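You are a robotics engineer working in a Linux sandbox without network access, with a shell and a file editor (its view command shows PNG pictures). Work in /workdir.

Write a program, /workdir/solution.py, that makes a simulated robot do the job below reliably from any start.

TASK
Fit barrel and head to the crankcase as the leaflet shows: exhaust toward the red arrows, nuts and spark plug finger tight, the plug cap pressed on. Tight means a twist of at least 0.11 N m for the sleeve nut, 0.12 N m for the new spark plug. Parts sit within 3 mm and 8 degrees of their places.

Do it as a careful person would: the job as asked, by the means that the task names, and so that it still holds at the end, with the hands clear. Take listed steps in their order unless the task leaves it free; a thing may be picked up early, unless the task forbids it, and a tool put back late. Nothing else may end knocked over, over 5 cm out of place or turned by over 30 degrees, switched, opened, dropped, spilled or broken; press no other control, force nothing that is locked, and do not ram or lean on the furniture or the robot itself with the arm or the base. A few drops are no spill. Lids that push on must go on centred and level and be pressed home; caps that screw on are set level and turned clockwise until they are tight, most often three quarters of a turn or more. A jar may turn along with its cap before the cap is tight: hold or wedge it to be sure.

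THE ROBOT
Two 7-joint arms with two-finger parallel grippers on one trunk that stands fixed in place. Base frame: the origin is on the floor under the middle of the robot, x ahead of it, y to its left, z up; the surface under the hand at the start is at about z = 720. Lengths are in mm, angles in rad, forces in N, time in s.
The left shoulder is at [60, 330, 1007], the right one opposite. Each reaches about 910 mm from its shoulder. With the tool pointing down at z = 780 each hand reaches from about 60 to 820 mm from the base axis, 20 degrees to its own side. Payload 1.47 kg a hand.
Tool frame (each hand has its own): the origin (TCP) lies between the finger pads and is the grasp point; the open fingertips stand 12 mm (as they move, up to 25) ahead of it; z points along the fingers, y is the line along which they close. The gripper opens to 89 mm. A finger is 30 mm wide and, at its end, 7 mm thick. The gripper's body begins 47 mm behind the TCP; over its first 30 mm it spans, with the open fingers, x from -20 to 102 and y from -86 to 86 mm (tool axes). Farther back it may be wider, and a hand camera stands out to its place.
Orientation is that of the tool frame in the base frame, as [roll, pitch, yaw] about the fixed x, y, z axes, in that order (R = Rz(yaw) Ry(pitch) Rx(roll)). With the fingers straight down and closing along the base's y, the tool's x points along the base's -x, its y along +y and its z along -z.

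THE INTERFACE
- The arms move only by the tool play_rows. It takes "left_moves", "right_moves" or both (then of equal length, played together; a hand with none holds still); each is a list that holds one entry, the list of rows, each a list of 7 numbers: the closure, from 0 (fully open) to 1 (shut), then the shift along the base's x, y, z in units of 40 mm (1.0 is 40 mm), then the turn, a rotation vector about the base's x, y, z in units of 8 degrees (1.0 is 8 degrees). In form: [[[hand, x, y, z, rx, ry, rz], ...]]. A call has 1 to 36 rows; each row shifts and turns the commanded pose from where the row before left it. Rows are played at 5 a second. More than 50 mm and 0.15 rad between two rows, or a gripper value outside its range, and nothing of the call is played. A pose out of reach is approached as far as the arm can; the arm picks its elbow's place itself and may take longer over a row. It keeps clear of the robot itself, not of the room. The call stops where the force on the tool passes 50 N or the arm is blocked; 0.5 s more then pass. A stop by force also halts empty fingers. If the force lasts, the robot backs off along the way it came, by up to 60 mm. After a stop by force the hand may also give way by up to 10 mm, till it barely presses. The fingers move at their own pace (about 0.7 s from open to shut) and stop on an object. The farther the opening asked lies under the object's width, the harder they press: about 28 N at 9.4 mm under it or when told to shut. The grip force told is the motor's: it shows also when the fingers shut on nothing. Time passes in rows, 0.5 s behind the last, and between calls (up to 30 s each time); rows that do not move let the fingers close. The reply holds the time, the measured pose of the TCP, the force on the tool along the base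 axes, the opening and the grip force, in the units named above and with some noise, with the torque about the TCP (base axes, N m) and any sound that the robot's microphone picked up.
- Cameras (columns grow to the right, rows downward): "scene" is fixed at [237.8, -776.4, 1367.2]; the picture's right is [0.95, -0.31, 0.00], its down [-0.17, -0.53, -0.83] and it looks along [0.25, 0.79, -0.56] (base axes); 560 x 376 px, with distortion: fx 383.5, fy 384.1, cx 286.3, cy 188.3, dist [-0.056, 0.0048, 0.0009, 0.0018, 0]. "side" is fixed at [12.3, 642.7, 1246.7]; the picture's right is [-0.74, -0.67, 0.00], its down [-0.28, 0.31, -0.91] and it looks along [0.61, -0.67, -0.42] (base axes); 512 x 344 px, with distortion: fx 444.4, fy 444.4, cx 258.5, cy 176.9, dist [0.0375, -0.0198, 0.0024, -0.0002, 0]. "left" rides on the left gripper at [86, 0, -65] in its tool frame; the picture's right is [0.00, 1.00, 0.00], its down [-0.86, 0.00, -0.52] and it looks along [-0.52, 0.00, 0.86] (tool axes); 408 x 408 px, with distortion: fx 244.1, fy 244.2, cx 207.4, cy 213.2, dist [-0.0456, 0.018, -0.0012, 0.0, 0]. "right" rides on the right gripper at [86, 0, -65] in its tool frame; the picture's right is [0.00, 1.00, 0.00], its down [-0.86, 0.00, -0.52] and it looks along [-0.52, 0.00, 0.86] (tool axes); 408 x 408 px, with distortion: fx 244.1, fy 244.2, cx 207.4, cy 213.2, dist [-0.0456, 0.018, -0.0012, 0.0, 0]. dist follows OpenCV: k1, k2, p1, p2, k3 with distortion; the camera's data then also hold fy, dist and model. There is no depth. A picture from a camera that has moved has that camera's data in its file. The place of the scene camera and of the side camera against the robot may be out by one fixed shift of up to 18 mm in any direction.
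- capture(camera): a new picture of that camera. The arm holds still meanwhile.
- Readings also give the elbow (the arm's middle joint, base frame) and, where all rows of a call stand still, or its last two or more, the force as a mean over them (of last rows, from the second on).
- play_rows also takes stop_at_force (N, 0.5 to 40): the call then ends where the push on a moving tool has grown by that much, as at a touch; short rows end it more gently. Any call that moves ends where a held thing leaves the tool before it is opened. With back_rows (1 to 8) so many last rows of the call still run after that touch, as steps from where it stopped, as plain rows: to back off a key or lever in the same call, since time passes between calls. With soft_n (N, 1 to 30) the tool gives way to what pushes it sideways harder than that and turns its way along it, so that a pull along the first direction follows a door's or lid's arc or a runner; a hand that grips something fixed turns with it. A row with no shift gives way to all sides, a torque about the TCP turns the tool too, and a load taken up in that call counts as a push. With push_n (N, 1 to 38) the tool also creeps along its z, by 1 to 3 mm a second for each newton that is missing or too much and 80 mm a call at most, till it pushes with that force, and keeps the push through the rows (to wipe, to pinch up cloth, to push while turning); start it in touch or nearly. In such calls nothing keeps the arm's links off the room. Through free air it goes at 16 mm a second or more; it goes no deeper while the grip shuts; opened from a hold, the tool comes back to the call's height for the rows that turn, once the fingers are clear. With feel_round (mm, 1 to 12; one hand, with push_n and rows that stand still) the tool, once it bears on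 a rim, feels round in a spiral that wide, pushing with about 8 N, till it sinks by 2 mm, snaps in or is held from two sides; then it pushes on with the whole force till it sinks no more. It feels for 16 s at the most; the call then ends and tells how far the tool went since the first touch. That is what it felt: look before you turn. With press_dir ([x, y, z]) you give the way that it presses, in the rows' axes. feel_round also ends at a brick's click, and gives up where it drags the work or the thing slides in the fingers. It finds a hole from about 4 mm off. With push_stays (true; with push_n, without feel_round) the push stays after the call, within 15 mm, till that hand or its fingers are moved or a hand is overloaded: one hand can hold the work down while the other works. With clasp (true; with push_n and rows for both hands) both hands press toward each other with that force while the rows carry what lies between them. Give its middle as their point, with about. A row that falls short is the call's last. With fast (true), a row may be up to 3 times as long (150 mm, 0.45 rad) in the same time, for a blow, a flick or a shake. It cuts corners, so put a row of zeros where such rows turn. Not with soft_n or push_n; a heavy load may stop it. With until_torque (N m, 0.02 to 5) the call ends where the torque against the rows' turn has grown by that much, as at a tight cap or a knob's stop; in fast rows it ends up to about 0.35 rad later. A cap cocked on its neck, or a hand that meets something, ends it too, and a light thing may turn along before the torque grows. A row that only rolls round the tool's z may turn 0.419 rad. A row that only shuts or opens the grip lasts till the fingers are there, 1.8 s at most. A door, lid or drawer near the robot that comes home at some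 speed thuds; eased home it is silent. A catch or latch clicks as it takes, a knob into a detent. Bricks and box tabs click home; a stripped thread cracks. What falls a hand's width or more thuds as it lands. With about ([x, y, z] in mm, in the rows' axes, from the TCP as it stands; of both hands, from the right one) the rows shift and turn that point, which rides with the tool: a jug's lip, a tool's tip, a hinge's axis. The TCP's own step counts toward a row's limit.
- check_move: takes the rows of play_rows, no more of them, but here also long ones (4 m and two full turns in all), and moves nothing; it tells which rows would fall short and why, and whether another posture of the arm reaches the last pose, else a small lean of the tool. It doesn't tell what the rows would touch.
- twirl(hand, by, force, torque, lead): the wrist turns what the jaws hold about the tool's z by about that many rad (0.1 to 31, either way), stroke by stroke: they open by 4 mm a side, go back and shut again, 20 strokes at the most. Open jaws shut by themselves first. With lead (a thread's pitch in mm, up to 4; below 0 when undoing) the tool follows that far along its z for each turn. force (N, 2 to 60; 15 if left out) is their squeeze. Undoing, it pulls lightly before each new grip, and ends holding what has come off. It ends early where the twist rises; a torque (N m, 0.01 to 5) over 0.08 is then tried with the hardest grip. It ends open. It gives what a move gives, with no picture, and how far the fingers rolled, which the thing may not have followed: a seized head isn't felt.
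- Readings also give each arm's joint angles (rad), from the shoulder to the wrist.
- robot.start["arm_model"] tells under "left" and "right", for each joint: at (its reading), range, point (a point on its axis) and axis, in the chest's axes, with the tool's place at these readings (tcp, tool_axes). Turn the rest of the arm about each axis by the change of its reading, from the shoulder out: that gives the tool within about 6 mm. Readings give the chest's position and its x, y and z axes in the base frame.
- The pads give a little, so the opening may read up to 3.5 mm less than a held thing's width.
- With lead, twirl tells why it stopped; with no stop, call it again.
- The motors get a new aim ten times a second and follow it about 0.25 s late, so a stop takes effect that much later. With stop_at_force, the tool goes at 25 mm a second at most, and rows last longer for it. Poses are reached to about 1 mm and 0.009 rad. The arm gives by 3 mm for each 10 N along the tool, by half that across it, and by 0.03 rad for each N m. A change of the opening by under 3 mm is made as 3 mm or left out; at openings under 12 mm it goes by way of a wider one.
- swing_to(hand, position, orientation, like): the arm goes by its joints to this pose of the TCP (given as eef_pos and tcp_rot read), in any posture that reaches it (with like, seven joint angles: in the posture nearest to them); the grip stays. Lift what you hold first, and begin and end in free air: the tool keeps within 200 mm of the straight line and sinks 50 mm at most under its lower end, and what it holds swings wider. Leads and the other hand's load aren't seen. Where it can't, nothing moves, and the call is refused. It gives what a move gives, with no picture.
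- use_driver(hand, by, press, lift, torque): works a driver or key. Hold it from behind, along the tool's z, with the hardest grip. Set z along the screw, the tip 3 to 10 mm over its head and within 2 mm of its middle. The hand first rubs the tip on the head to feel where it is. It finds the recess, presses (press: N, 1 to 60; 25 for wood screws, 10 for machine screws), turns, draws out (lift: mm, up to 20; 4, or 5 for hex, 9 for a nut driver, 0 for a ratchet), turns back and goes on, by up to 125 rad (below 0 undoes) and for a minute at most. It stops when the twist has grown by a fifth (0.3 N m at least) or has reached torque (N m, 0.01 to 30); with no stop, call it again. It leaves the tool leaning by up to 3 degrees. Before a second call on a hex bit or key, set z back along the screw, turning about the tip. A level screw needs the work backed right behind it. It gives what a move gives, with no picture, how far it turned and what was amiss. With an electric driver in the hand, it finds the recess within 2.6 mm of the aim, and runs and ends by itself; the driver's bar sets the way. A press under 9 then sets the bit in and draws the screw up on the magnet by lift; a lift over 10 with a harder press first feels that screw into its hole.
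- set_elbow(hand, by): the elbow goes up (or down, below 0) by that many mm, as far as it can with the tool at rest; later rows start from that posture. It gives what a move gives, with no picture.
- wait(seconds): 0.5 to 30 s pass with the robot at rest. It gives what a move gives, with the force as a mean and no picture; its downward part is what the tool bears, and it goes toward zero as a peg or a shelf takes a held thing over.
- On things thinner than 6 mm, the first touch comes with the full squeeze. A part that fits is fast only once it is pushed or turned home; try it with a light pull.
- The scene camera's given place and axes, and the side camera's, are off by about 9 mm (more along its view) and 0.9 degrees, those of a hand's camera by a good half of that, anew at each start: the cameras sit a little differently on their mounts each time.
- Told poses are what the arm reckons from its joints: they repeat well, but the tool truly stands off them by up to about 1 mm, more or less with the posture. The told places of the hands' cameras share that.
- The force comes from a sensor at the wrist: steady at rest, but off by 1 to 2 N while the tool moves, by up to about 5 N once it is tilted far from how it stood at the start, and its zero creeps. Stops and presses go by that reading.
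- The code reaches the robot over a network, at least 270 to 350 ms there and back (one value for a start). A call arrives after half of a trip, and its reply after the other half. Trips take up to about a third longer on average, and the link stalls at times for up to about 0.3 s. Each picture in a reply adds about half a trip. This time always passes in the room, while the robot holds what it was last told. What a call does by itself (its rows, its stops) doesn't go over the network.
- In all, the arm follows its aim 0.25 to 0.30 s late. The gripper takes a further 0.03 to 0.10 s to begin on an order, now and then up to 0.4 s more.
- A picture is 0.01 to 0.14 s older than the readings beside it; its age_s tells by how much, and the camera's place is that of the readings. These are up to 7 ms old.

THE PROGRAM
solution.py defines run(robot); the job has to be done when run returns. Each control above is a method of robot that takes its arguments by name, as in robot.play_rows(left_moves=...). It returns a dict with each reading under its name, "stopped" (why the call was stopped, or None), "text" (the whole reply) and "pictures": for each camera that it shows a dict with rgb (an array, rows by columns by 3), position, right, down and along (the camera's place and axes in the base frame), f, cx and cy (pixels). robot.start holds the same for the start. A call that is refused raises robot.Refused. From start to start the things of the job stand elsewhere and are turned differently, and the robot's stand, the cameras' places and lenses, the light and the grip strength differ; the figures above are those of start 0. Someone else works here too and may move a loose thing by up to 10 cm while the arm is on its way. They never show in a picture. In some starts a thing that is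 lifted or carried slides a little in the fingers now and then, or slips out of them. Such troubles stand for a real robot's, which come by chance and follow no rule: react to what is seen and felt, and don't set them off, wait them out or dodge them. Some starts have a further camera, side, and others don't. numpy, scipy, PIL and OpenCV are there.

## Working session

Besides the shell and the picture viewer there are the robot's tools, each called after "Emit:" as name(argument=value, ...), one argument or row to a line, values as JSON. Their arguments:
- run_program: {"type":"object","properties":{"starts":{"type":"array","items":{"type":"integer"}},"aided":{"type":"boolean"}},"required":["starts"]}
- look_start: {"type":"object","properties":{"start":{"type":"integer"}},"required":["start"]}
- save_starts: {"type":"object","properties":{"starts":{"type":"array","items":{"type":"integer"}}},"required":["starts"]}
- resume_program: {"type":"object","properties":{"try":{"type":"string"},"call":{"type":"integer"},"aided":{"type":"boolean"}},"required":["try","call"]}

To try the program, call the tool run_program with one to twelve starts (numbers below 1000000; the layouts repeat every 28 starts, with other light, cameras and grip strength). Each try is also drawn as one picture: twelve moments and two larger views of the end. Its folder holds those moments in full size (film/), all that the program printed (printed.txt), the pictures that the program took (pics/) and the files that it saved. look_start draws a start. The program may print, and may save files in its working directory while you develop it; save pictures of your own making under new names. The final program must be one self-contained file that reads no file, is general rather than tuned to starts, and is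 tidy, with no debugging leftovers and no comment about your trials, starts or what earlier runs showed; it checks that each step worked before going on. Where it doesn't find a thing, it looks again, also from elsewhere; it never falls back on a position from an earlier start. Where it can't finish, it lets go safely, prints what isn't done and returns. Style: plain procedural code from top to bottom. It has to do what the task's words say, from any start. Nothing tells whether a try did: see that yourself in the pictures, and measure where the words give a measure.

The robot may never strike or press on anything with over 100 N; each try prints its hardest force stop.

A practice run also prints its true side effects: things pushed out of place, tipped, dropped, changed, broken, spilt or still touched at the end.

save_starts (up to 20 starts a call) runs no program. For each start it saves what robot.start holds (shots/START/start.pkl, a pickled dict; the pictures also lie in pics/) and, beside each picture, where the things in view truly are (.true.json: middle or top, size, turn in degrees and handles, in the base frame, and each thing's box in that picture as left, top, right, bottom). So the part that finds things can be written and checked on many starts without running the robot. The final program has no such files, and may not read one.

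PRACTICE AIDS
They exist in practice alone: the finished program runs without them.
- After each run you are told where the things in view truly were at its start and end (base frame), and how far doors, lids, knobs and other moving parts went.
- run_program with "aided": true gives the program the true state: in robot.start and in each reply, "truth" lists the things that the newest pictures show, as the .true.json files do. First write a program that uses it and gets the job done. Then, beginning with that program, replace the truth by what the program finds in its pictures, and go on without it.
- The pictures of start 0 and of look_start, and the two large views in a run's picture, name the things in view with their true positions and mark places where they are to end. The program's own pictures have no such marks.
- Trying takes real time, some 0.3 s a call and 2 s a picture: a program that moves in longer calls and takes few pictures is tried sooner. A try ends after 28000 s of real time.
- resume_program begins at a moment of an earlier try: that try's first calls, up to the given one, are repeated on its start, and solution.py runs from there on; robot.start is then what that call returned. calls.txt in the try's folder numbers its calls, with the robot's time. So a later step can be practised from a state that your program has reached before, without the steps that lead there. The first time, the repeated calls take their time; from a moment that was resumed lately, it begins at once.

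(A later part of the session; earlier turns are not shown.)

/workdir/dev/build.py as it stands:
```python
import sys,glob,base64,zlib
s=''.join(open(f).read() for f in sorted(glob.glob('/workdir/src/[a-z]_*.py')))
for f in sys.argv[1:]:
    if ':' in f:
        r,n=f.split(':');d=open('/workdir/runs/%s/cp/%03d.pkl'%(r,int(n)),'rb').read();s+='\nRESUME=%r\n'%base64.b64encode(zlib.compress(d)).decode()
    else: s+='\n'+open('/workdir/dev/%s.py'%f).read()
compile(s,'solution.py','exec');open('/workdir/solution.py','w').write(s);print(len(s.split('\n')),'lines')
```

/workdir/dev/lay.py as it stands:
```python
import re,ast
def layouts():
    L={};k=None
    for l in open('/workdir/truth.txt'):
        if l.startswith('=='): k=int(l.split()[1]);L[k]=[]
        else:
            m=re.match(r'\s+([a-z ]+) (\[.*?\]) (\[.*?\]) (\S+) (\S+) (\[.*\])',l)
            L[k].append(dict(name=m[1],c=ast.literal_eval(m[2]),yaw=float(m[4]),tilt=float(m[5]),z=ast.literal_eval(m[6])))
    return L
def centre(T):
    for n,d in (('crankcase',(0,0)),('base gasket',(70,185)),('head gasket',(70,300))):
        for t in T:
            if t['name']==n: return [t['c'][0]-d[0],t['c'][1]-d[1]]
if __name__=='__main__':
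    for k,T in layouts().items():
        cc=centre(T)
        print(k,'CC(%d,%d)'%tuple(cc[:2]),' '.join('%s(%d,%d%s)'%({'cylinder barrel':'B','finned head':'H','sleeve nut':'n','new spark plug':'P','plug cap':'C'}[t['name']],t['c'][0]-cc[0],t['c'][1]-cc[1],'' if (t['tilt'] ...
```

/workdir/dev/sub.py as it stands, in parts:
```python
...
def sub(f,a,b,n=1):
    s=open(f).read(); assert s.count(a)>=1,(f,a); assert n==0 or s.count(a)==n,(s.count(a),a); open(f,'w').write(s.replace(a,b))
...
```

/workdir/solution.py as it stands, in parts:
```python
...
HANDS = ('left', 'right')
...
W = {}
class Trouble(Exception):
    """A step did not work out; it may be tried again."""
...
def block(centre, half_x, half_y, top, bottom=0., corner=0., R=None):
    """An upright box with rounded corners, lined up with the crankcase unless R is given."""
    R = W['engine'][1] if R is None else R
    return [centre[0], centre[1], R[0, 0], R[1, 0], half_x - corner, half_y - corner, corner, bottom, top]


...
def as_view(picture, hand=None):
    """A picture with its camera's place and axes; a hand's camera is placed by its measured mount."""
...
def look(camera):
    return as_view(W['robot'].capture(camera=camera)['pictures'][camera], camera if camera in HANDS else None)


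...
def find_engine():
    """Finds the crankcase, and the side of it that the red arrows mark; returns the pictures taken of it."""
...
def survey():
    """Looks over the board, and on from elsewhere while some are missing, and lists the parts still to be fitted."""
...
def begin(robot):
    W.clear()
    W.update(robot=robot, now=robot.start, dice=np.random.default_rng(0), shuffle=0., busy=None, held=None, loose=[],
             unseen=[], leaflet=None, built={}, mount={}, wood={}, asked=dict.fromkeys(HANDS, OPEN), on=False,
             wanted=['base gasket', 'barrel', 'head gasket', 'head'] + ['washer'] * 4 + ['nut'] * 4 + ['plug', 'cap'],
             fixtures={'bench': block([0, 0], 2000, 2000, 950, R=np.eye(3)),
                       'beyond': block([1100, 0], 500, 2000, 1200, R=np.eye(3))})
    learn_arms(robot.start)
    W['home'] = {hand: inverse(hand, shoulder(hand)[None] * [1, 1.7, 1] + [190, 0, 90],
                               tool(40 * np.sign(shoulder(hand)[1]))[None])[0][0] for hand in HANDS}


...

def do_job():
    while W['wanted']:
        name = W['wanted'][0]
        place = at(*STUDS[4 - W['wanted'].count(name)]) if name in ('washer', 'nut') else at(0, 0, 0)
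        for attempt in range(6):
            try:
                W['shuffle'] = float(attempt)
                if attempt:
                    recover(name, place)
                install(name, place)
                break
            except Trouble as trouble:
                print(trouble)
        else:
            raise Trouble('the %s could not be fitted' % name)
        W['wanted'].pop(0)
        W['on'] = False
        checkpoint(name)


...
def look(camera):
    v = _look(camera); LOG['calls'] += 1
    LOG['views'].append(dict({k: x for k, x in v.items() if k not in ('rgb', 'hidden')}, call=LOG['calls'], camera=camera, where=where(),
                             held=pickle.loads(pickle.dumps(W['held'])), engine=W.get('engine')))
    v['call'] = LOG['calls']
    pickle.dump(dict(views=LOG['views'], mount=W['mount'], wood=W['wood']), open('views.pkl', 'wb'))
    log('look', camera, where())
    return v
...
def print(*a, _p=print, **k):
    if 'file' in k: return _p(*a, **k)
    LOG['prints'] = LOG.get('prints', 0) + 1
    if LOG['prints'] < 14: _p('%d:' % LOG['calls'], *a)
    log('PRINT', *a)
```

```bash
cd /workdir; cat src/c_plan.py
```

```text
# ---------------------------------------------------------------- planning

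RISE = 24.
SIGHT = [(-0.35, 0, 0.94), (-0.1, 0, 1), (-0.62, 0, 0.78), (-0.3, 0.35, 0.9), (-0.3, -0.35, 0.9)]


def options(p, R, cost, balls, lifts, without=None, least=0.5, hands=HANDS, near=False):
    """Of these tool poses, those that a hand reaches with room to spare at each lift: (cost, hand, index, posture).

    The posture is that at the last lift. After a trouble the order is shuffled a little, to try something else."""
    blocks, found = obstacles(without), []
    gap, clear = np.full((len(p), len(balls)), 40.), np.arange(len(p))
    for lift in lifts:
        places = p[clear, None] + lift * UP + balls[:, :3] @ R[clear].transpose(0, 2, 1)
        gap[clear] = np.minimum(gap[clear], gaps(places, balls[:, 3], blocks))
        clear = np.flatnonzero(gap.min(1) >= least)
        if not len(clear):
            return []
    cost = cost + (np.maximum(10 - gap[:, balls[:, 3] > 0], 0) / 6).max(1) ** 2 + np.maximum(3 - gap.min(1), 0) / 4
    for hand in hands:
        some = clear[np.linalg.norm(p[clear] - 270 * R[clear, :, 2] - shoulder(hand), axis=1) < 740]
        some = some[np.argsort(cost[some])[:260]]
        if not len(some):
            continue
        around = np.vstack([blocks, other_arm(hand, W['home'][other(hand)])])
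        first, short = inverse(hand, p[some] + lifts[-1] * UP, R[some])
        last, shorter = inverse(hand, p[some] + lifts[0] * UP, R[some], first)
        good = (short < 0.5) & (shorter < 0.5) & (hand_gap(p[some] + lifts[-1] * UP, R[some], balls, around) > least)
        total = cost[some] + W['dice'].uniform(0, 0.01 + W['shuffle'], len(some)) + 0.5 * (hand != W['busy'])
        total += near * np.abs(first - joints(hand)).max(1) / 3
        for q in (first, last):
            good &= usable(hand, q) & (arm_gap(hand, q, around) > 5)
            total += strain(hand, q)[0] / 2 + 4 * np.maximum(1 - q[:, 3], 0) + 2 * np.maximum(0.15 - q[:, 5], 0)
        found += [(total[k], hand, some[k], first[k]) for k in np.flatnonzero(good)]
    return sorted(found, key=lambda option: option[0])


def go(hand, q, p, R, width=None):
    """Parks the other arm and brings this one to a planned pose, with the jaws at this width."""
    park(other(hand))
    W['busy'] = hand
    if width is not None and width < opening(hand) - 2:
        jaws(hand, width)
    travel(hand, q, p, R)
    if width is not None and width > opening(hand) + 2:
        jaws(hand, width)


def in_clear_view(places, target, blocks, skip=22.):
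    """Whether the lines from these places to the target pass all blocks."""
    reach = np.linalg.norm(places - target, axis=1)[:, None]
    steps = skip + (reach - skip) * np.linspace(0, 1, 40) ** 1.3
    return gaps(target + steps[..., None] * unit(places - target)[:, None], np.zeros(40), blocks).min(1) > 3


def look_at(target, towards, distance, without=None, hands=HANDS, rays=SIGHT):
    """Takes a picture of the target from about this direction and distance, along one of these rays (tool frame)."""
    R = np.array([tool(yaw, tilt) for yaw in range(0, 360, 15) for tilt in (0, 14, 28, 42, 56)])
    way = np.concatenate([R @ ray for ray in unit(np.array(rays))])
    cost = (np.degrees(np.arccos(np.clip(-way @ unit(np.array(towards)), -1, 1))) / 9) ** 2
    cost += np.repeat(np.arange(len(rays)) / 4, len(R))
    R, places = np.tile(R, (len(rays), 1, 1)), target - distance * way
    keep = in_clear_view(places, target, obstacles(without, False)) & (cost < 40)
    p, R = (places - R @ CAMERA)[keep], R[keep]
    found = options(p, R, cost[keep], hand_balls(OPEN), [0], least=14, hands=hands, near=True) if keep.any() else []
    for _, hand, k, q in found[:13:4]:
        try:
            go(hand, q, p[k], R[k], OPEN)
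            return look(hand)
        except Trouble as trouble:
            print(trouble)
    raise Trouble('no pose from which to look at %s' % np.round(target))


def pinch(spot, yaw, tilt, depth, width):
    """The tool pose whose fingers reach that deep below a spot, with the spot midway across the pads."""
    R, slope, side = tool(yaw, tilt), np.tan(np.radians(np.abs(tilt))) + 1e-9, np.where(np.less(tilt, 0), -1., 1.)
    middle = (np.minimum(depth / slope, 30 * np.hypot(1, slope) - depth * slope) - depth * slope) / 2
    corner = tip(width) * R[..., 2] - 15 * side[..., None] * R[..., 0]
    return spot - np.multiply.outer(depth, UP) - (side * middle)[..., None] * turn(UP, yaw)[..., 0] - corner, R


def wall_grip(top, yaw, tilt, side):
    """The tool pose with one finger in the barrel's bore and one on the fins at that side."""
    t, depth = np.radians(tilt), 24 - 0.6 * tilt
    back = -15 * np.cos(t) - (depth + 15 * np.sin(t)) * np.tan(t)
    front = min(15 * np.cos(t), depth / np.tan(t + 1e-6))
    inside = np.sqrt(23.4 ** 2 - ((front - back) / 2) ** 2)
    R = tool(yaw, tilt)
    return top + turn(UP, yaw) @ [-(back + front) / 2, side * (inside + 45) / 2, -depth] - R @ [0, 0, tip(45 - inside)], R


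def grips(part):
    """Groups of ways to take a part so that it can be fitted at once: (width, opening, [(p, R, cost)])."""
    p, R, name, kind = part['p'], part['R'], part['kind'], KINDS[part['kind']]
    width, yaw, ways = kind['width'], heading(R[:, 0]), []
    raised = p[2] - kind['rest'] > ground(p) + 6
    if name.endswith('gasket'):
        for quarter in range(4):
            for tilt in (0, 8, 15, 22):
                Rt = tool(yaw + 90 * quarter, tilt)
                ways.append((p - Rt @ [0, 0, tip(width) - 6], Rt, abs(tilt - 8) / 10) if raised
                            else (*pinch(p, yaw + 90 * quarter, tilt, 1, width), tilt))
        return [(width, OPEN, ways)]
    if name == 'barrel':
        return [(width, 42, [(*wall_grip(p, yaw + 90 * quarter, tilt, side), tilt / 4 + quarter % 2)
                             for quarter in range(4) for side in (1, -1) for tilt in (0, 6, 10, 14, 18)])]
    if name == 'head':
        return [(width, OPEN, [(*pinch(p + 24.4 * UP, yaw + half, tilt, 9.4, width), tilt / 6)
                               for half in (0, 180) for tilt in (0, 6, 10, 14, 18)])]
    if name == 'washer':
        for yaw in range(0, 360, 15):
            for tilt in (0, 6, 10, 14, 18, 23):
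                Rt = tool(yaw, tilt)
                ways.append((p - Rt @ [-min(tilt, 10), 0, tip(width) - 4.5], Rt, tilt / 8) if raised
                            else (*pinch(p, yaw, tilt, 1, width), tilt))
        return [(width, 28, ways)]
    axis = R[:, 2]
    for yaw in range(0, 360, 15) if abs(axis[2]) > 0.95 else (heading(axis), heading(-axis)):
        for tilt in range(0, 61, 5):
            lean = np.degrees(np.arccos(np.clip(-tool(yaw, tilt)[:, 2] @ axis, -1, 1)))
            for less in (0, 1.2, 2.4) if lean < 58 else ():
                ways.append((*pinch(p + kind['hold'] * axis, yaw, tilt, kind['rest'] - 0.7 - less, width),
                             less + (max(lean - 42, 0) / 10) ** 2 + (max(tilt - 45, 0) / 10) ** 2))
    return [(width, width + spare, [(a, b, c + (14 - spare) / 3) for a, b, c in ways]) for spare in (14, 7) if ways]


def rough_grips(part):
    """Groups of ways to take a nut, the plug or the cap so as to lay it down better; bred to fit into tight places."""
    p, axis, kind, dice = part['p'], part['R'][:, 2], KINDS[part['kind']], W['dice']
    half, thick, blocks, groups = kind['box'][1][2], 2 * kind['radius'], obstacles(part), []
    length, deepest = 2 * half * np.hypot(*axis[:2]), min(kind['rest'], 9) - 0.8
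    for skew in range(-180, 180, 15):
        along, across = abs(np.sin(np.radians(skew))), abs(np.cos(np.radians(skew)))
        width = length * along + thick * max(across, abs(axis[2]))
        awkward = (1 - abs(axis[2])) * (5 * along * across + 2 * along) * length / 34
        balls = np.vstack([hand_balls(min(width + 9, OPEN)), hand_balls(width)[:35]])
        far = 0.7 * half * (along < 0.3)
        low, high = np.array([[-7, -20, -28, 2, -10, -5, -far * (part['kind'] != 'plug')], [7, 65, 28, deepest, 10, 5, far]])
        genes = np.vstack([dice.uniform(low, high, (60, 7)), [[0, tilt, 0, deepest, 0, 0, 0] for tilt in (0, 15, 30, 45)]])
        for spread in (0.15, 0.1, 0.07, 0.05, 0.03, 0):
            wide, tilt, lean, depth, aside, over, slide = genes.T
            yaw = heading(axis) + skew + wide
            forth, left = np.moveaxis(turn(UP, yaw), 2, 0)[:2]
            spot = p + np.outer(slide - 9.8 * (part['kind'] == 'plug' and along < 0.3), axis)
            aside = aside * np.clip(1 - np.abs(tilt) / 25, 0, 1)
            place, R = pinch(spot + aside[:, None] * forth + over[:, None] * left, yaw, tilt, depth, width)
            roll = Rotation.from_rotvec(forth * np.radians(lean)[:, None]).as_matrix()
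            place, R = spot + np.einsum('nij,nj->ni', roll, place - spot), roll @ R
            cost = awkward + (np.abs([wide / 7, (tilt - 15) / 25, lean / 9, aside / 6, over / 2.5, slide / 7]).sum(0)
                              + (deepest - depth) / 1.5)
            gap = np.minimum(hand_gap(place, R, balls, blocks), hand_gap(place + RISE * UP, R, balls, blocks))
            wrist = np.min([np.linalg.norm(place - 270 * R[..., 2] - shoulder(hand), axis=1) for hand in HANDS], 0)
            best = np.argsort(cost + 3 * np.maximum(0.6 - gap, 0) + np.maximum(wrist - 690, 0) / 5)[:10]
            if gap[best].max() < -160 * spread:
                break
            genes = np.vstack([genes[best], np.clip(np.repeat(genes[best], 5, 0)
                                                    + dice.normal(0, spread, (50, 7)) * (high - low), low, high)])
        groups.append((width, min(width + 9, OPEN), list(zip(place[best], R[best], cost[best]))))
    return groups


def ground(p):
    """The height of the board, or beside it of the bench."""
    x, y, _ = (p - at(-30, 0, 0)) @ W['engine'][1]
    return BOARD if abs(x) < 165 and abs(y) < 390 else BENCH


def grip_options(part, groups, room):
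    """The grips that can be made, best first."""
    found = []
    for width, wide, ways in groups:
        p, R, cost = map(np.array, zip(*ways))
        rise = {'barrel': 36, 'head': 30}.get(part['kind'], RISE)
        balls = np.vstack([hand_balls(wide), hand_balls(width)])
        found += [dict(cost=total, hand=hand, p=p[k], R=R[k], q=q, width=width, opening=wide, rise=rise)
                  for total, hand, k, q in options(p, R, cost, balls, [0, 8, rise], part, room)]
    return sorted(found, key=lambda grip: grip['cost'])


def in_tool(p, R, part):
    """A part's pose in the frame of the tool at p, R."""
    return dict(kind=part['kind'], p=R.T @ (part['p'] - p), R=R.T @ part['R'])


def seat_options(hand, held, place, had):
    """Tool poses that bring a held part to where it is let go on the engine; had: the part's axes before."""
    name, kind = held['kind'], KINDS[held['kind']]
    yaws = np.arange(0., 360, 360 / {'barrel': 1, 'head': 2, 'base gasket': 4, 'head gasket': 4}.get(name, 24))
    R = W['exhaust'] @ turn(UP, yaws) @ held['R'].T
    cost = np.zeros(len(R))
    if name.endswith('gasket'):
        cost = 4. * (np.einsum('nij,ij->n', R @ held['R'], had) < 2)
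    p = [place[0], place[1], kind['low']] - R @ held['p']
    rise = kind['entry'] - kind['low'] + 14
    balls = hand_balls(min(kind['width'] + 8, OPEN))
    return [dict(cost=total, p=p[k] + rise * UP, R=R[k], q=q)
            for total, _, k, q in options(p, R, cost, balls, np.linspace(0, rise, 5), None, 0.3, [hand])]


def best_grip(part, groups, room, onward):
    """The grip that is best together with the poses that onward(hand, held) offers for the held part, or None."""
    best, least, tried = None, np.inf, set()
    for grip in grip_options(part, groups, room):
        held = in_tool(grip['p'], grip['R'], part)
        axes = held['R'] if part['kind'] == 'barrel' else held['R'][:, 2]
        key = (grip['hand'], *np.round(axes.ravel() * 20))
        if grip['cost'] > least - 0.5 or len(tried) > (8 if best else 80):
            break
        if key not in tried:
            tried.add(key)
            for option in onward(grip['hand'], held)[:1]:
                if grip['cost'] + option['cost'] < least:
                    best, least = grip, grip['cost'] + option['cost']
    return best


def plan_fitting(part, place):
    """The best grip with which a hand can take the part straight to its place, if there is one."""
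    return best_grip(part, grips(part), 0.3, lambda hand, held: seat_options(hand, held, place, part['R']))


def laying_options(hand, held, place, width):
    """Tool poses that lay a held part on a free spot of the board from which it is easy to take to its place."""
    kind, ways = KINDS[held['kind']], []
    fitter = shoulder(min(HANDS, key=lambda side: abs(np.linalg.norm((place - shoulder(side))[:2]) - 480)))
    spots = np.array([at(x, y, BOARD) for x in (-150, -115, -70, -20, 25) for y in range(-345, 346, 46)])
    blocks = obstacles()
    room = gaps(spots[:, None], np.zeros(1), blocks[blocks[:, 8] > BOARD + 1] * [1, 1, 1, 1, 1, 1, 1, 0, 1], 150)[:, 0]
    spare = room - np.linalg.norm(np.abs(kind['box']).max(0)[:2] if 'radius' not in kind else kind['box'][1][2])
    turns = [tool(yaw, tilt) for yaw in range(0, 360, 20) for tilt in (0, 15, 30, 45)]
    if 'radius' not in kind:
        turns = turn(UP, np.arange(0., 360, 30)) @ held['R'].T
    for spot, free in zip(spots[spare > 5], spare[spare > 5]):
        outward = (spot - fitter) * [1, 1, 0]
        for R in turns:
            axis = R @ held['R'][:, 2]
            cost = abs(np.linalg.norm(outward) - 560) / 120 + max(60 - free, 0) / 15
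            height = kind['rest']
            if 'radius' in kind:
                off = np.degrees(np.arccos(np.clip(-unit(axis * [1, 1, 0]) @ unit(outward), -1, 1)))
                cost += (off / 40) ** 2 + 4 * abs(axis[2]) + 50 * (abs(axis[2]) > 0.8)
                height = kind['box'][1][2] * abs(axis[2]) + kind['rest'] * np.hypot(*axis[:2])
            ways.append((spot + (height + 3) * UP - R @ held['p'], R, cost))
    if not ways:
        return []
    p, R, cost = map(np.array, zip(*sorted(ways, key=lambda way: way[2])[:1500]))
    return [dict(cost=total, p=p[k] + 25 * UP, R=R[k], q=q)
            for total, _, k, q in options(p, R, cost, hand_balls(min(width + 12, OPEN)), [0, 25], None, 0, [hand])]


def plan_shifting(part, place):
    """The best grip with which a hand can lay a part that lies awkwardly somewhere better."""
    kind = KINDS[part['kind']]
    for least in (0.3, 0.3, -1, -2.5):
        grip = best_grip(part, rough_grips(part) if 'radius' in kind else grips(part), least,
                         lambda hand, held: laying_options(hand, held, place, kind['width']))
        if grip:
            return grip
    raise Trouble('no way to take the %s' % part['kind'])


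def plan_strokes(spot, width, depth):
    """How to turn an upright hexagon whose top is at spot when it is home: hand, tilt, first yaw, sweep, posture."""
    balls = hand_balls(1.155 * width + 7)
    for tilt, sweep in ((0, 240), (0, 120), (10, 120), (18, 120), (26, 120), (16, 60), (24, 60), (32, 60)):
        yaws = np.arange(-240, 241, 20)
        p, R = map(np.array, zip(*[pinch(spot, yaw, tilt, depth, width) for yaw in yaws]))
        found, plans = options(p, R, 0. * yaws, balls, [0, 8, 30]), []
        for hand in HANDS:
            reached = {k: (cost, q) for cost, side, k, q in found if side == hand}
            for first in reached:
                arc = [reached.get(first - k) for k in range(sweep // 20 + 2)]
                if all(arc) and np.abs(np.diff([q for _, q in arc], axis=0)).max() < 1:
                    plans.append((np.mean([cost for cost, _ in arc]), hand, tilt, yaws[first], sweep, arc[0][1]))
        if plans:
            return min(plans, key=lambda plan: plan[0])[1:]
    raise Trouble('no hand reaches the place to turn it')
```

```bash
cd /workdir; cat src/d_find.py; cat /tmp/m.py; nproc
```

```text
# ----------------------------------------------------------- finding things

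def grid(middle, half_x, half_y, cell):
    """Points of a level plane; rows run along y."""
    x, y = np.meshgrid(np.arange(-half_x, half_x + cell / 2, cell), np.arange(-half_y, half_y + cell / 2, cell))
    return middle + np.stack([x, y, 0 * x], -1)


def plan_view(view, kind, points):
    """A channel of a picture, laid out on a grid of points, and which of them are in sight."""
    pixels = project(view, points).astype(np.float32)
    return cv2.remap(channel(view, kind), pixels, None, cv2.INTER_LINEAR), in_sight(view, pixels)


def search(views, shape, kind, points, yaws, count=3, blur=0.8):
    """The poses on a grid in which a flat shape lies best on the pictures' edges: (score, p, R), best first."""
    cell, slopes, cover = points[0, 1, 0] - points[0, 0, 0], 0, 0
    for view in views:
        image, shown = plan_view(view, kind, points)
        slope = np.array(np.gradient(cv2.GaussianBlur(image, None, blur))[::-1])
        slopes, cover = slopes - shown * slope / (np.hypot(*slope) + 5 / (1 + blur)), cover + shown
    slopes, reach = np.float32(slopes / np.maximum(cover, 1) ** 0.8), int(np.hypot(*shape[:, :2].T).max() / cell) + 1
    scores = []
    for R in turn(UP, np.array(yaws, float)):
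        column, row = np.round(shape[:, :3] @ R.T / cell).astype(int).T[:2] + reach
        stamps = np.zeros((2, 2 * reach + 1, 2 * reach + 1), np.float32)
        np.add.at(stamps, (slice(None), row, column), (shape[:, 3:6] @ R.T).T[:2] / len(shape))
        scores.append(sum(cv2.filter2D(slope, -1, stamp, borderType=cv2.BORDER_CONSTANT)
                          for slope, stamp in zip(slopes, stamps)))
    best, found = np.max(scores, 0), []
    for _ in range(count):
        row, column = np.unravel_index(best.argmax(), best.shape)
        found.append((best[row, column], points[row, column], turn(UP, yaws[np.argmax([s[row, column] for s in scores])])))
        cv2.circle(best, (int(column), int(row)), max(reach // 2, 2), -1, -1)
    return found


def place_engine(p, R):
    W['engine'] = (np.array([p[0], p[1], 0.]), R)
    W['fixtures'] = fixtures()
    W['built']['studs'] = [block(at(*stud), 4, 4, STUD_TOP, DECK, 4) for stud in STUDS]
    W['built']['piston'] = [block(at(0, 0, 0), 23, 23, 873.5, corner=23)]


def spot_engine():
    """Finds the crankcase's green plate roughly; while the pictures leave a doubt, takes more from high up."""
    views = [as_view(picture, name if name in HANDS else None) for name, picture in W['now']['pictures'].items()]
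    room, votes = grid(np.array([550., 50., PLATE]), 400, 600, 4), []
    for hand, x, y in ((None, 0, 0), ('left', 400, 100), ('right', 400, -100), ('left', 330, 300), ('right', 330, 0)):
        if hand:
            p, R = np.array([x, y, 1060.]), tool(180 - y / 8)
            go(hand, inverse(hand, p[None], R[None])[0][0], p, R)
            views = [look(hand)]
        votes += [(max(score - 0.3, 1e-3) * (2 if view['hand'] else 1), p)
                  for view in views for score, p, _ in search([view], PLATE_EDGE, 'green', room, [-5, 0, 5], 2, 2.5)]
        weights, places = map(np.array, zip(*votes))
        agree = np.linalg.norm(places[:, None] - places, axis=2) < 55
        support = agree @ weights
        best = agree[support.argmax()]
        if support.max() > 0.4 + 1.5 * support[~best].max(initial=0):
            return np.average(places[best], 0, weights[best]), np.eye(3)
    raise Trouble('the crankcase was not found')


def calibrate(hand):
    """Measures how the hand's camera sits, by the fingers against the board, and the board's colour in its pictures."""
    side, found = np.sign(shoulder(hand)[1]), []
    spots = [at(-30, y, BOARD) for y in (-270, -200, -130, 130 * side, 250 * side, -300)]
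    for spot in sorted(spots, key=lambda spot: np.linalg.norm(spot - shoulder(hand)) > 780):
        try:
            view = look_at(spot, UP, 235, hands=[hand], rays=[(-0.75, 0, 0.66)])
        except Trouble:
            continue
        pixels = project(view, grid(at(-30, 0, BOARD), 140, 360, 8))
        colours = np.array([sample(view['rgb'][..., k], pixels[in_sight(view, pixels)]) for k in range(3)]).T
        W['wood'][hand] = np.float32(np.median(colours / colours.mean(1, keepdims=True).clip(1), 0))
        found.append(mount_from_fingers(view))
        if sum(max(score - 0.75, 0) for _, _, score in found) > 0.25:
            break
    if not found or max(score for _, _, score in found) < 0.6:
        raise Trouble('the %s camera could not be measured' % hand)
    places, axes, scores = map(np.array, zip(*found))
    W['mount'][hand] = (np.average(places, 0, scores ** 20), Rotation.from_matrix(axes).mean(scores ** 20).as_matrix())


def find_engine():
    """Finds the crankcase, and the side of it that the red arrows mark; returns the pictures taken of it."""
    place_engine(*spot_engine())
    W['unseen'] = [block(at(-30, 0, 0), 190, 420, 825), block(at(0, 0, 0), 60, 60, 950)]
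    for hand in HANDS:
        calibrate(hand)
    views = []
    for towards in ((-0.4, 0, 1), (0, 0.5, 1), (0, -0.5, 1), (0.3, 0, 1)):
        views.append(look_at(at(0, 0, STUD_TOP + 5), towards, 160))
        _, p, R = search(views, PLATE_EDGE, 'green', grid(at(0, 0, PLATE), 150, 160, 2), range(-12, 13, 3), 1)[0]
        p, R, score = fit(views, PLATE_BODY, 'green', p, R)
        sides = [min(np.percentile([plan_view(view, 'red', p + grid([-62, y, 0], 12, 16, 1.5) @ side.T)[0]
                                    for view in views], 97) for y in (-50, 50))
                 for side in R @ turn(UP, [0, 90, 180, 270])]
        if score > 0.55 and max(sides) > 15 + 2 * np.median(sides).clip(0):
            place_engine(p, R)
            W['unseen'] = [block(at(-30, 240, 0), 190, 180, 825)]
            W['exhaust'] = R @ turn(UP, 90 * np.argmax(sides))
            return views
    raise Trouble('the plate with the red arrows was not found')


def lying(yaw, slope=0.):
    """The axes of a nut, the plug or the cap whose top end points that way."""
    return turn(UP, yaw) @ turn([0, 1, 0], 90 - slope) @ turn(UP, 30)


def resting(name, p):
    """Where a part at about this place has its origin: on its holder, if that is there, else on the ground."""
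    heights = [z for x, y, z in HOLDERS.get(name, ()) if np.linalg.norm((at(x, y, z) - p)[:2]) < KINDS[name]['width'] / 3]
    return np.array([p[0], p[1], heights[0] if heights else ground(p) + KINDS[name]['rest']])


def patches(view, name, points):
    """Brass patches of about a nut's size, or red ones of the cap's, on a grid: (score, p, R)."""
    (red, shown), (brass, _), (grey, _) = (plan_view(view, kind, points) for kind in ('red', 'brass', 'grey'))
    mask = shown & ((brass > 12 + 0.2 * grey) & (red < 0.55 * brass) if name == 'nut' else red > 15 + 0.55 * grey)
    count, labels = cv2.connectedComponents(cv2.morphologyEx(np.uint8(mask), cv2.MORPH_OPEN, np.ones((3, 3))))
    cell, found = points[0, 1, 0] - points[0, 0, 0], []
    for label in range(1, count):
        patch = points[labels == label]
        share = len(patch) * cell ** 2 / (560 if name == 'nut' else 900)
        if 0.25 < share < 3.5:
            spread, axes = np.linalg.eigh(np.cov(patch.T))
            if 2.2 ** 2 < spread[1] < 13 ** 2:
                steep = unit(view['place'] - patch.mean(0))[2]
                found.append((min(share, 1) * steep, patch.mean(0), lying(heading(axes[:, 2]))))
    return found


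def plug_likeness(view, p, R):
    """How much a place looks like the plug: a white insulator, a grey hexagon and a dark thread in a row."""
    pieces = [p + np.outer(np.linspace(a, b, 9), R[:, 2]) for a, b in ((0, 22), (-19, -7), (-31, -24))]
    white, _, dark = (np.median(seen(view, 'grey', piece)) + 1 for piece in pieces)
    neutral = min(tint(view, 'steel', piece) for piece in pieces)
    return np.prod(np.clip([2.2 * (white - dark) / (white + dark), neutral / 0.22, white / 150], 0, 1))


# For each kind of part: the height at which it is looked for, the turns that are tried, and the least score.
SOUGHT = {'base gasket': (745.5, range(0, 90, 10), 0.45), 'barrel': (815, range(0, 90, 6), 0.5),
          'head gasket': (745.5, range(0, 90, 10), 0.38), 'head': (760, range(0, 180, 6), 0.29),
          'washer': (743.6, [0], 0.68), 'nut': (740, None, 0.2), 'plug': (742, range(0, 360, 15), 0.5),
          'cap': (742, None, 0.2)}


def spot(view, name, middle, half_x, half_y):
    """What may be loose parts of one kind, in a stretch of the bench round that middle: (score, p, R)."""
    (height, yaws, least), kind = SOUGHT[name], KINDS[name]
    points = grid(middle * [1, 1, 0] + height * UP, half_x, half_y, 1.5)
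    if name == 'plug':
        found = [(score, p, lying(heading(R[:, 0]))) for score, p, R in search([view], INSULATOR, 'white', points, yaws, 12)]
        found = [(score * plug_likeness(view, p, R), p, R) for score, p, R in found]
    elif yaws is None:
        found = patches(view, name, points)
    else:
        found = search([view], kind['shape'], kind['colour'], points, yaws, 5 if name == 'washer' else 1)
    engine = np.array([W['fixtures']['case'], W['fixtures']['shaft'], *sum(W['built'].values(), [])])
    return [(score, p, R) for score, p, R in found if score > least and in_clear_view(view['place'][None], p, engine, 0)[0]]


def loose(name):
    return [part for part in W['loose'] if part['kind'] == name]


def survey():
    """Looks over the board, and on from elsewhere while some are missing, and lists the parts still to be fitted."""
    views, found = [], {name: [] for name in W['wanted']}
    for k, (x, y, z) in enumerate([(-30, 270, 830), (125, 70, 745), (125, -70, 745), (-30, -270, 745), (-120, -30, 745),
                                   (-120, 300, 830), (-130, 110, 830), (90, -340, 745), (-130, -340, 745),
                                   (70, 320, 830), (0, -130, 745), (0, 130, 830)]):
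        try:
            views.append(look_at(at(x, y, z) + W['shuffle'] * W['dice'].uniform(-5, 5, 3), UP, 1060 - z))
        except Trouble as trouble:
            print(trouble)
            continue
        parts = []
        for name in found:
            found[name] += [(*each, views[-1]) for each in spot(views[-1], name, at(-5, 0, 0), 200, 460)]
            apart = 24 if name in ('nut', 'washer') else np.inf
            for _, p, R, view in sorted(found[name], key=lambda each: -each[0]):
                if all(np.linalg.norm(p - part['p']) > apart for part in parts if part['kind'] == name):
                    parts.append(dict(kind=name, p=p, R=R, view=view))
        if k >= 4 and all(sum(part['kind'] == name for part in parts) >= W['wanted'].count(name) for name in found):
            break
    if not views:
        raise Trouble('the board could not be looked at')
    for part in parts:
        kind, view = KINDS[part['kind']], part.pop('view')
        if 'radius' not in kind:
            part['p'], part['R'], _ = fit([view], kind['shape'], kind['colour'], resting(part['kind'], part['p']), part['R'])
        if part['kind'] == 'barrel':
            W['unseen'] = [block(part['p'], 71, 71, 795, corner=71)]
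    W['loose'] = parts
    if not W['leaflet']:
        above = [view for view in views if (view['place'] - at(70, 0, 0)) @ W['engine'][1][:, 0] > 0]
        yaws = heading(W['engine'][1][:, 0]) + np.arange(-3, 3.1, 0.5)
        for score, p, R in search(above, LEAFLET_EDGE, 'light', grid(at(173, 110, 850), 20, 110, 1), yaws, 1, 2) if above else ():
            if score > 0.7:
                W['leaflet'] = (p * [1, 1, 0], R)
                W['fixtures'] = fixtures()


def exhaust_seen(view, p, R):
    """Whether the brown stub shows on the barrel's side at -x; None if the picture does not show that side."""
    points = p + (grid(np.zeros(3), 7, 7, 2)[..., ::-1] + [-46, 0, -43]).reshape(-1, 3) @ R.T
    if unit(view['place'] - points.mean(0)) @ -R[:, 0] > 0.17 and in_sight(view, project(view, points)).all():
        return bool(tint(view, 'red', points) > 0.04)


def examine_barrel(part):
    """Finds out on which side the barrel's exhaust is, by looking at its corners in turn."""
    sides, known = part['R'] @ turn(UP, [0, 90, 180, 270]), {}
    corners = sorted(-sides[:, :, 0] - sides[:, :, 1], key=lambda corner: corner[0])
    for corner in corners[:1] + corners[:0:-1]:
        try:
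            view = look_at(part['p'] - 30 * UP, corner + 1.35 * UP, 230, part)
        except Trouble as trouble:
            print(trouble)
            continue
        p, R, score = fit([view], BARREL, 'light', part['p'], part['R'], (3, 3, 0, 0, 0, 3))
        if score < 0.4 or np.linalg.norm(p - part['p']) > 6:
            raise Trouble('the barrel is not where it was')
        for k, side in enumerate(sides):
            known[k] = known.get(k) if exhaust_seen(view, p, side) is None else exhaust_seen(view, p, side)
        likely = [k for k in known if known[k]] or [k for k in known if known[k] is None]
        if len(likely) == 1:
            part['R'], W['unseen'] = sides[likely[0]], []
            return True
    raise Trouble("the barrel's exhaust was not found")


def outline(part):
    """The shape and channel by which a loose part is fitted; off the board, only the plug's insulator stands out."""
    ends = part['p'] + np.outer([-30, 30], part['R'][:, 2])
    if part['kind'] == 'plug' and min(map(ground, ends)) < BOARD:
        return PLUG[3:4], 'white'
    return KINDS[part['kind']]['shape'], KINDS[part['kind']]['colour']


def fit_rod(part, views, spots):
    """Fits a nut, the plug or the cap, seen at these spots in the views, as lying, leaning or standing."""
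    kind, (shape, colour), fits = KINDS[part['kind']], outline(part), []
    flat = ground(part['p']) + kind['rest']
    for height, slope, bonus in ((flat, 0, 0.1), (BOARD + 4, 25, 0), (BOARD + 4, -25, 0),
                                 (ground(part['p']) + kind['box'][1][2], 90, 0)):
        p = np.mean([on_level(view, project(view, place), height)[0] for view, place in zip(views, spots)], 0)
        p, R, score = fit(views, shape, colour, p, lying(heading(part['R'][:, 2]), slope), (9, 9, 2, 12, 12, 12),
                          (12, 8, 5, 3, 2))
        fits.append((score + bonus, p, R))
    score, p, R = max(fits, key=lambda each: each[0])
    if abs(R[2, 2]) < 0.12 and abs(p[2] - flat) < 3:
        p, R, _ = fit(views, shape, colour, resting(part['kind'], p), lying(heading(R[:, 2])), spans=(4, 3, 2))
    part.update(p=p, R=R)
    return score


def bore_seen(view, p, R):
    """How much of a bore shows in a nut's end at -z; None if the picture does not show that end well."""
    face = p - 17 * R[:, 2]
    inner, outer = (face + np.vstack([ring(r)[:, :3] for r in radii]) @ R.T for radii in ((1.8, 2.6, 3.3), (5.2, 6)))
    if unit(view['place'] - face) @ -R[:, 2] > 0.34 and in_sight(view, project(view, outer)).all():
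        return 1 - np.percentile(seen(view, 'grey', inner), 20) / (np.median(seen(view, 'grey', outer)) + 1e-6)


def examine_rod(part):
    """Measures how a nut, the plug or the cap lies; returns whether it also showed which way round it is."""
    name, views, spots, axis = part['kind'], [], [], unit(part['R'][:, 2] * [1, 1, 0])
    across = np.cross(UP, axis)
    for aside in [1.1 * axis, -1.1 * axis] * (name == 'nut') + [0.4 * across, -0.4 * across, 0.4 * axis, -0.4 * axis]:
        try:
            view = look_at(part['p'], UP + aside, 150 if name == 'nut' else 180, part)
        except Trouble as trouble:
            print(trouble)
            continue
        near = [each for each in spot(view, name, part['p'], 75, 75) if np.linalg.norm((each[1] - part['p'])[:2]) < 28]
        if near:
            _, p, R = min(near, key=lambda each: np.linalg.norm(each[1] - part['p']) - 20 * each[0])
            views, spots = views + [view], spots + [p]
            if len(views) == 1:
                part['R'] = R
        elif not views:
            break
        if len(views) > 1 and np.linalg.norm(views[-1]['place'] - views[0]['place']) > 45:
            break
    if not views or fit_rod(part, views, spots) < 0.35:
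        raise Trouble('the %s is not where it was' % name)
    p, ways = part['p'], [part['R'], part['R'] @ turn([1, 0, 0], 180)]
    if name == 'cap':
        nubs = [sum(seen(view, 'grey', p + np.outer([24.5, 25.5, 26.5], R[:, 2])).mean() for view in views) for R in ways]
        part['R'] = ways[np.argmin(nubs)]
    if name == 'nut':
        bores = [[bore_seen(view, p, R) for view in views] for R in ways]
        first, second = (max([each for each in end if each is not None], default=0.22) for end in bores)
        part['R'] = ways[int(second > first)]
        return abs(first - second) > 0.09
    return True


def examine(part):
    """Looks closely at a loose part, where the survey does not tell enough; returns whether its pose is now known."""
    if part['kind'] == 'barrel':
        return examine_barrel(part)
    return 'radius' not in KINDS[part['kind']] or examine_rod(part)
exec(open('/workdir/dev/dv.py').read())
exec(open('/workdir/dev/mock.py').read())
exec(open('/workdir/dev/wrap.py').read().replace("open('log.txt', 'a')","open('/tmp/log.txt', 'a')").replace("open('views.pkl', 'wb')","open('/tmp/views.pkl', 'wb')"))
from builtins import print
open('/tmp/log.txt','w')
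V=load('024_start0');m=Mock(globals(),0);begin(m)
def restore(c):
    W.update(pickle.load(open('/workdir/runs/024_start0/cp/%03d.pkl'%c,'rb')));W['heard']='';W['built']={};place_engine(*W['engine'])
    all_=['base gasket', 'barrel', 'head gasket', 'head'] + ['washer'] * 4 + ['nut'] * 4 + ['plug', 'cap']
    for k,n in enumerate(all_[:14-len(W['wanted'])]): W['built'][14-k]=room_taken(n,at(*STUDS[k%4]) if n in('nut','washer') else at(0,0,0),0)
real=look_at
for c,n,k in ((80,'base gasket',0),(263,'barrel',0),(300,'head gasket',0),(334,'head',0),(391,'washer',0),(334,'washer',1),(512,'washer',3),(627,'nut',0),(699,'nut',1),(783,'nut',2),(627,'nut',3),(993,'plug',0),(860,'plug',0),(1103,'cap',0),(993,'cap',0)):
    restore(c);look_at=lambda *a,**k:V[c]
    print(c,n,shows_in_place(n,at(*STUDS[k]) if n in('nut','washer') else at(0,0,0)),end='; ')
look_at=real
restore(993);W['built'][1]=room_taken('cap',at(0,0,0),2)
for h in HANDS: m.put(h,W['home'][h],*[x[0] for x in forward(h,W['home'][h][None])[:2]])
W['now']=m.r
try: press_cap(at(0,0,0))
except Trouble as e: print(e)
W['built'].pop(1)
m.width=lambda h:0
restore(860);W['built'][2]=room_taken('plug',at(0,0,0),9);m.width=lambda h:21
try: screw_in('plug',at(0,0,0))
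except Trouble as e: print(e)
W['built'].pop(2)
restore(993);m.width=lambda h:20
W['loose']=[dict(kind='cap',p=np.array([419,40,742.]),R=lying(10))]
g=plan_fitting(W['loose'][0],at(0,0,0));h=g['hand'];go(h,g['q'],g['p']+24*UP,g['R'],30);jaws(h,8)
W['held']=dict(in_tool(g['p'],g['R'],W['loose'].pop()),hand=h,had=np.eye(3))
shows_in_place=lambda *a:True;press_cap=lambda *a:0
install('cap',at(0,0,0));finish();print('ok')
2
```

```bash
cd /workdir; sed -i 's/lying(10))/lying(185))/' /tmp/m.py; timeout 500 python /tmp/m.py 2>&1 | tail -12; grep -v '^[0-9]* [0-9]* \. ' /tmp/log.txt | tail -12 | cut -c1-200; python dev/lay.py | head -40
```

```text
80 base gasket True; 263 barrel True; 300 head gasket True; 334 head True; 391 washer True; 334 washer False; 512 washer True; 627 nut True; 699 nut True; 783 nut True; 627 nut False; 993 plug True; 860 plug False; 1103 cap True; 993 cap False; the cap did not snap on
the plug did not get tight
ok
0 0 fit red 1 [542.8 -24.7 994.8] by [0 0 -0.2] [0 0 0] 0.03 shows_in_place
0 0 fit red 1 [542.7 -24.7 988.6] by [0 0 0.6] [0 0 0] 0.09 shows_in_place
0 0 fit red 1 [542.8 -24.7 994.8] by [0 0 -0.2] [0 0 0] 0.03 shows_in_place
55 114 TROUBLE the cap did not snap on press_cap<<module>
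106 216 TROUBLE the plug did not get tight screw_in<<module>
114 230 look l measure_load<measure_load<put_on 
114 230 load cap [419 40 766] tilt 90 by [0 0 0] [0 0 0] 0.15 0.24
119 238 look l measure_load<measure_load<feel_on 
119 238 load cap [542.8 -24.7 1032.2] tilt 0 by [0 0 0] [0 0 0] 0.15 0.24
119 238 fit light 1 [542.3 -24.8 902.8] by [-0.5 0 0] [0 0 0] 0.14 feel_on
142 282 look l measure_load<measure_load<put_on 
142 282 load cap [542.6 -24.7 991.1] tilt 0 by [0 0 0] [0 0 0] 0.15 0.24
0 CC(543,-25) B(-139,179) H(-50,315) n(-154,-167) n(-27,-140) n(-15,-379) n(98,-99) P(103,95) C(-124,63)
1 CC(393,325) B(-82,310) H(-150,17) n(-147,-316) n(153,-21,t180 z737) n(-7,-334) n(40,-156) P(143,-254,t74 z735) C(-96,-319)
2 CC(493,25) B(-67,180) H(-97,300) n(-27,-155) n(115,-36) n(-72,-304) n(-33,-354) P(-103,-98) C(-140,-229)
3 CC(693,-25) B(-67,180) H(-34,354) n(164,-4,t90 z727) n(54,-379) n(-39,-315) n(-131,-210) P(-137,33) C(-59,-131)
4 CC(693,25) B(-140,133) H(-92,339) n(-118,-339) n(-122,-165) n(145,-212,t117 z734) n(-26,-154) P(-135,10) C(-3,-275)
5 CC(543,75) B(-133,176) H(-130,347) n(-78,-222) n(128,-25) n(121,-228) n(-114,-13) P(32,-140) C(15,-360)
6 CC(493,25) B(-121,176) H(-112,357) n(-61,-319) n(-155,-228) n(-145,-70) n(-125,-122) P(-40,-353) C(57,-388)
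7 CC(693,25) B(-67,180) H(-79,361) n(-22,-237) n(-129,71) n(-155,-101) n(-109,-315) P(37,-355) C(-125,-254)
8 CC(493,25) B(-67,180) H(-109,354) n(-130,-138) n(8,-267) n(-163,-182) n(-28,-266) P(-45,-376) C(3,-186)
9 CC(493,-75) B(-97,186) H(-50,315) n(-112,-99) n(147,1,t90 z727) n(-42,-349) n(-111,-219) P(-156,-289) C(-112,-156)
10 CC(593,-25) B(-67,180) H(-113,317) n(141,57,t126 z736) n(98,-3) n(-117,-337) n(-70,-318) P(-144,-226) C(-129,-117)
11 CC(643,-25) B(-78,178) H(-93,352) n(-137,-186) n(73,-348) n(-71,-122) n(-32,-156) P(-104,-12,t106 z744) C(-29,-326)
12 CC(493,25) B(-93,177) H(-134,310) n(-112,22) n(-58,-283) n(-138,-159) n(-111,-327) P(-100,-272) C(105,-19)
13 CC(593,-75) B(-56,228) H(-124,361) n(109,-207) n(-101,-157) n(-159,-14) n(119,-99) P(-55,-353) C(-7,-116)
14 CC(543,75) B(-135,190) H(-32,347) n(9,-271) n(-59,-226) n(153,-106,t90 z727) n(98,-353) P(68,-401,t90 z731) C(22,-344)
15 CC(693,25) B(-86,212) H(-31,365) n(40,-125) n(130,-218) n(70,-382) n(48,-345) P(-141,12) C(-102,-161)
16 CC(493,25) B(-67,180) H(-70,343) n(112,-136) n(-37,-325) n(4,-383) n(146,-255,t64 z734) P(-154,-76) C(-101,-63)
17 CC(643,-25) B(-98,172) H(-81,317) n(-128,-249) n(-11,-112) n(-55,-353) n(40,-348) P(77,-353) C(-17,-377)
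18 CC(593,-25) B(-110,181) H(-50,315) n(-142,-272) n(55,118) n(-46,-376) n(124,-228) P(-95,-214) C(-55,-133)
19 CC(493,25) B(-94,189) H(-57,357) n(-95,-298) n(-34,-218) n(114,-131) n(-105,-173) P(-132,-214) C(-17,-345)
20 CC(643,-75) B(-67,180) H(-132,321) n(105,-90) n(-59,-302) n(-158,-155) n(42,-387) P(-122,-230) C(-29,-268)
21 CC(493,25) B(-67,180) H(-110,370) n(98,-376) n(-130,-332) n(-130,-144) n(142,-68,t126 z736) P(-129,82) C(-159,28)
22 CC(593,-75) B(-67,180) H(-41,295) n(-65,-262) n(-146,92) n(101,-222) n(-93,-301) P(-163,-42) C(-100,-341)
23 CC(493,-75) B(-112,186) H(-44,362) n(126,-279) n(103,7) n(-100,-347) n(-114,-150) P(116,49) C(130,-173)
24 CC(543,-25) B(-118,180) H(-109,345) n(-60,-154) n(-104,-105) n(129,3) n(-83,-363) P(-33,-282) C(-159,-69)
25 CC(493,25) B(-61,227) H(-61,362) n(-1,127) n(59,-399,t90 z727) n(-130,-84) n(-104,-309) P(-157,-15) C(21,-195)
26 CC(593,25) B(-83,175) H(-119,345) n(-39,-202) n(110,52) n(-22,-254) n(-102,-320) P(-102,-268) C(-52,-141)
27 CC(593,-175) B(-127,188) H(-54,368) n(97,-123) n(-59,-375) n(25,-139) n(54,-359) P(-20,-151) C(-22,-209)
```

```bash
cd /workdir; ls runs | wc -l; for d in runs/*; do a=$(find $d -type f -printf '%T@\n' | sort -n | head -1); b=$(find $d -type f -printf '%T@\n' | sort -n | tail -1); echo $d $(date -d @$a +%H:%M:%S) $(date -d @$b +%H:%M:%S) $(tail -1 $d/calls.txt 2>/dev/null | cut -c1-50); done | tail -60; ls runs/024_start0 runs/024_start0/cp; free -g
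```

```text
48
runs/003_start0 00:00:00 04:21:57 2 2.6 s capture
runs/004_start0 00:00:00 04:22:43 22 31.8 s capture
runs/005_start0 00:00:00 04:25:30 45 68.0 s capture
runs/006_start0 00:00:00 04:28:20 72 89.1 s check_move
runs/007_start0 00:00:00 04:31:57 72 109.0 s play_rows
runs/008_start0 00:00:00 04:36:06 90 120.8 s capture
runs/009_start0 00:00:00 04:42:36 133 257.5 s play_rows
runs/011_start0 00:00:00 04:51:26 162 211.7 s capture
runs/012_start0 00:00:00 04:57:26 185 255.7 s capture
runs/013_start0 00:00:00 05:06:18 331 429.4 s capture
runs/014_start0 00:00:00 05:14:44 222 305.9 s swing_to
runs/015_start0 00:00:00 05:18:41 53 77.3 s swing_to
runs/015_start1 00:00:00 05:18:09
runs/015_start11 00:00:00 05:18:48 47 75.6 s swing_to
runs/015_start3 00:00:00 05:18:23 32 50.6 s swing_to
runs/015_start4 00:00:00 05:17:58
runs/015_start6 00:00:00 05:18:42 53 79.8 s swing_to
runs/016_start12 00:00:00 05:20:42 52 87.6 s swing_to
runs/016_start19 00:00:00 05:20:43 53 91.4 s swing_to
runs/016_start2 00:00:00 05:20:42 51 90.1 s swing_to
runs/016_start8 00:00:00 05:20:39 51 85.6 s swing_to
runs/017_start0 00:00:00 05:26:19 236 327.5 s capture
runs/018_start0 00:00:00 05:36:40 260 427.8 s capture
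runs/019_start0 00:00:00 05:47:00 292 558.5 s capture
runs/020_start0 00:00:00 05:58:04 294 463.6 s capture
runs/021_start1 00:00:00 06:24:04
runs/021_start10 00:00:00 06:23:38
runs/021_start11 00:00:00 06:24:04
runs/021_start12 00:00:00 06:23:38
runs/021_start17 00:00:00 06:24:11 16 33.6 s capture
runs/021_start21 00:00:00 06:24:04
runs/021_start23 00:00:00 06:23:38
runs/021_start25 00:00:00 06:23:49
runs/021_start27 00:00:00 06:24:03
runs/021_start3 00:00:00 06:23:49
runs/021_start59 00:00:00 06:23:58 16 32.3 s capture
runs/021_start9 00:00:00 06:23:50
runs/022_start1 00:00:00 06:27:51 18 30.2 s swing_to
runs/023_start1 00:00:00 06:30:07 57 92.0 s capture
runs/023_start10 00:00:00 06:29:58 42 79.2 s capture
runs/023_start11 00:00:00 06:30:11 50 83.4 s capture
runs/023_start21 00:00:00 06:30:24 51 96.8 s capture
runs/023_start23 00:00:00 06:30:11 44 78.9 s capture
runs/023_start25 00:00:00 06:30:03 51 86.6 s capture
runs/023_start3 00:00:00 06:30:04 43 69.8 s capture
runs/023_start55 00:00:00 06:29:57 46 78.6 s capture
runs/024_start0 00:00:00 08:00:34 1105 2059.1 s swing_to
runs/024_start2 00:00:00 08:52:14 1663 2970.1 s swing_to
runs/024_start0:
calls.txt
cp
film
film.png
log.txt
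pics
printed.txt
solution.py
views.pkl

runs/024_start0/cp:
029.pkl
080.pkl
1103.pkl
263.pkl
300.pkl
334.pkl
391.pkl
428.pkl
460.pkl
512.pkl
627.pkl
699.pkl
783.pkl
860.pkl
993.pkl
               total        used        free      shared  buff/cache   available
Mem:               3           0           3           0           0           3
Swap:              0           0           0
```

```bash
cd /workdir; cat dev/sub.py; cat dev/lg.sh; cat > /tmp/e.py <<'EOF'
exec(open('/workdir/dev/sub.py').read())
sub(D,"""    views = [as_view(picture, name if name in HANDS else None) for name, picture in W['now']['pictures'].items()]
""","""    W['fixtures'] = {'bench': block([0, 0], 2000, 2000, 950, R=np.eye(3)),
                     'beyond': block([1100, 0], 500, 2000, 1200, R=np.eye(3))}
    views = [look(camera) for camera in W['robot'].start['pictures']]
""")
sub(D,"""    \"\"\"Finds the crankcase, and the side of it that the red arrows mark; returns the pictures taken of it.\"\"\"""","""    \"\"\"Finds the crankcase, and the side of it that the red arrows mark.\"\"\"""")
sub(D,"""            return views
    raise Trouble('the plate""","""            return
    raise Trouble('the plate""")
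sub(Y,"""['plug', 'cap'],
             fixtures={'bench': block([0, 0], 2000, 2000, 950, R=np.eye(3)),
                       'beyond': block([1100, 0], 500, 2000, 1200, R=np.eye(3))})""","""['plug', 'cap'])""")
sub(Y,"""def do_job():""","""def look_round():
    for attempt in range(3):
        try:
            W['shuffle'] = float(attempt)
            if 'exhaust' not in W:
                find_engine()
            return survey()
        except Trouble as trouble:
            print(trouble)
    raise Trouble('the work was not found')


def do_job():""")
sub(Y,"""        find_engine()
        survey()
        checkpoint""","""        look_round()
        checkpoint""")
EOF
python /tmp/e.py; grep -n "fixtures" dev/mock.py | head -3; python dev/build.py wrap tw_press; python -m pyflakes solution.py 2>&1 | head
```

```text
A,B,C,D,H,Y=['/workdir/src/%s.py'%n for n in ('a_base','b_vision','c_plan','d_find','e_hand','y_main')]
def sub(f,a,b,n=1):
    s=open(f).read(); assert s.count(a)>=1,(f,a); assert n==0 or s.count(a)==n,(s.count(a),a); open(f,'w').write(s.replace(a,b))
def func(f,name,new):
    import re
    s=open(f).read(); i=s.index('\ndef %s('%name)+1; m=re.search(r'\n\n\n(?=\S)',s[i:]); j=i+m.start() if m else len(s.rstrip('\n'))
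    open(f,'w').write(s[:i]+new.strip('\n')+s[j:])
#!/bin/bash
# lg.sh RUN FROM TO [grep -v pattern]; every Nth slide line only
awk -v a=$2 -v b=$3 '$1>=a && $1<=b' /workdir/runs/$1/log.txt | grep -v -E "${4:-^$}" | awk -v N=${N:-1000} '/ slide/{n++; last=$0; if(n%N==0){print; last=""}; next} {if(last!=""){print last; last=""} print}' | cut -d' ' -f1,3- | sed 's/ \. / /' | cut -c1-${W:-130}
1832 lines
python3.13: No module named pyflakes
```

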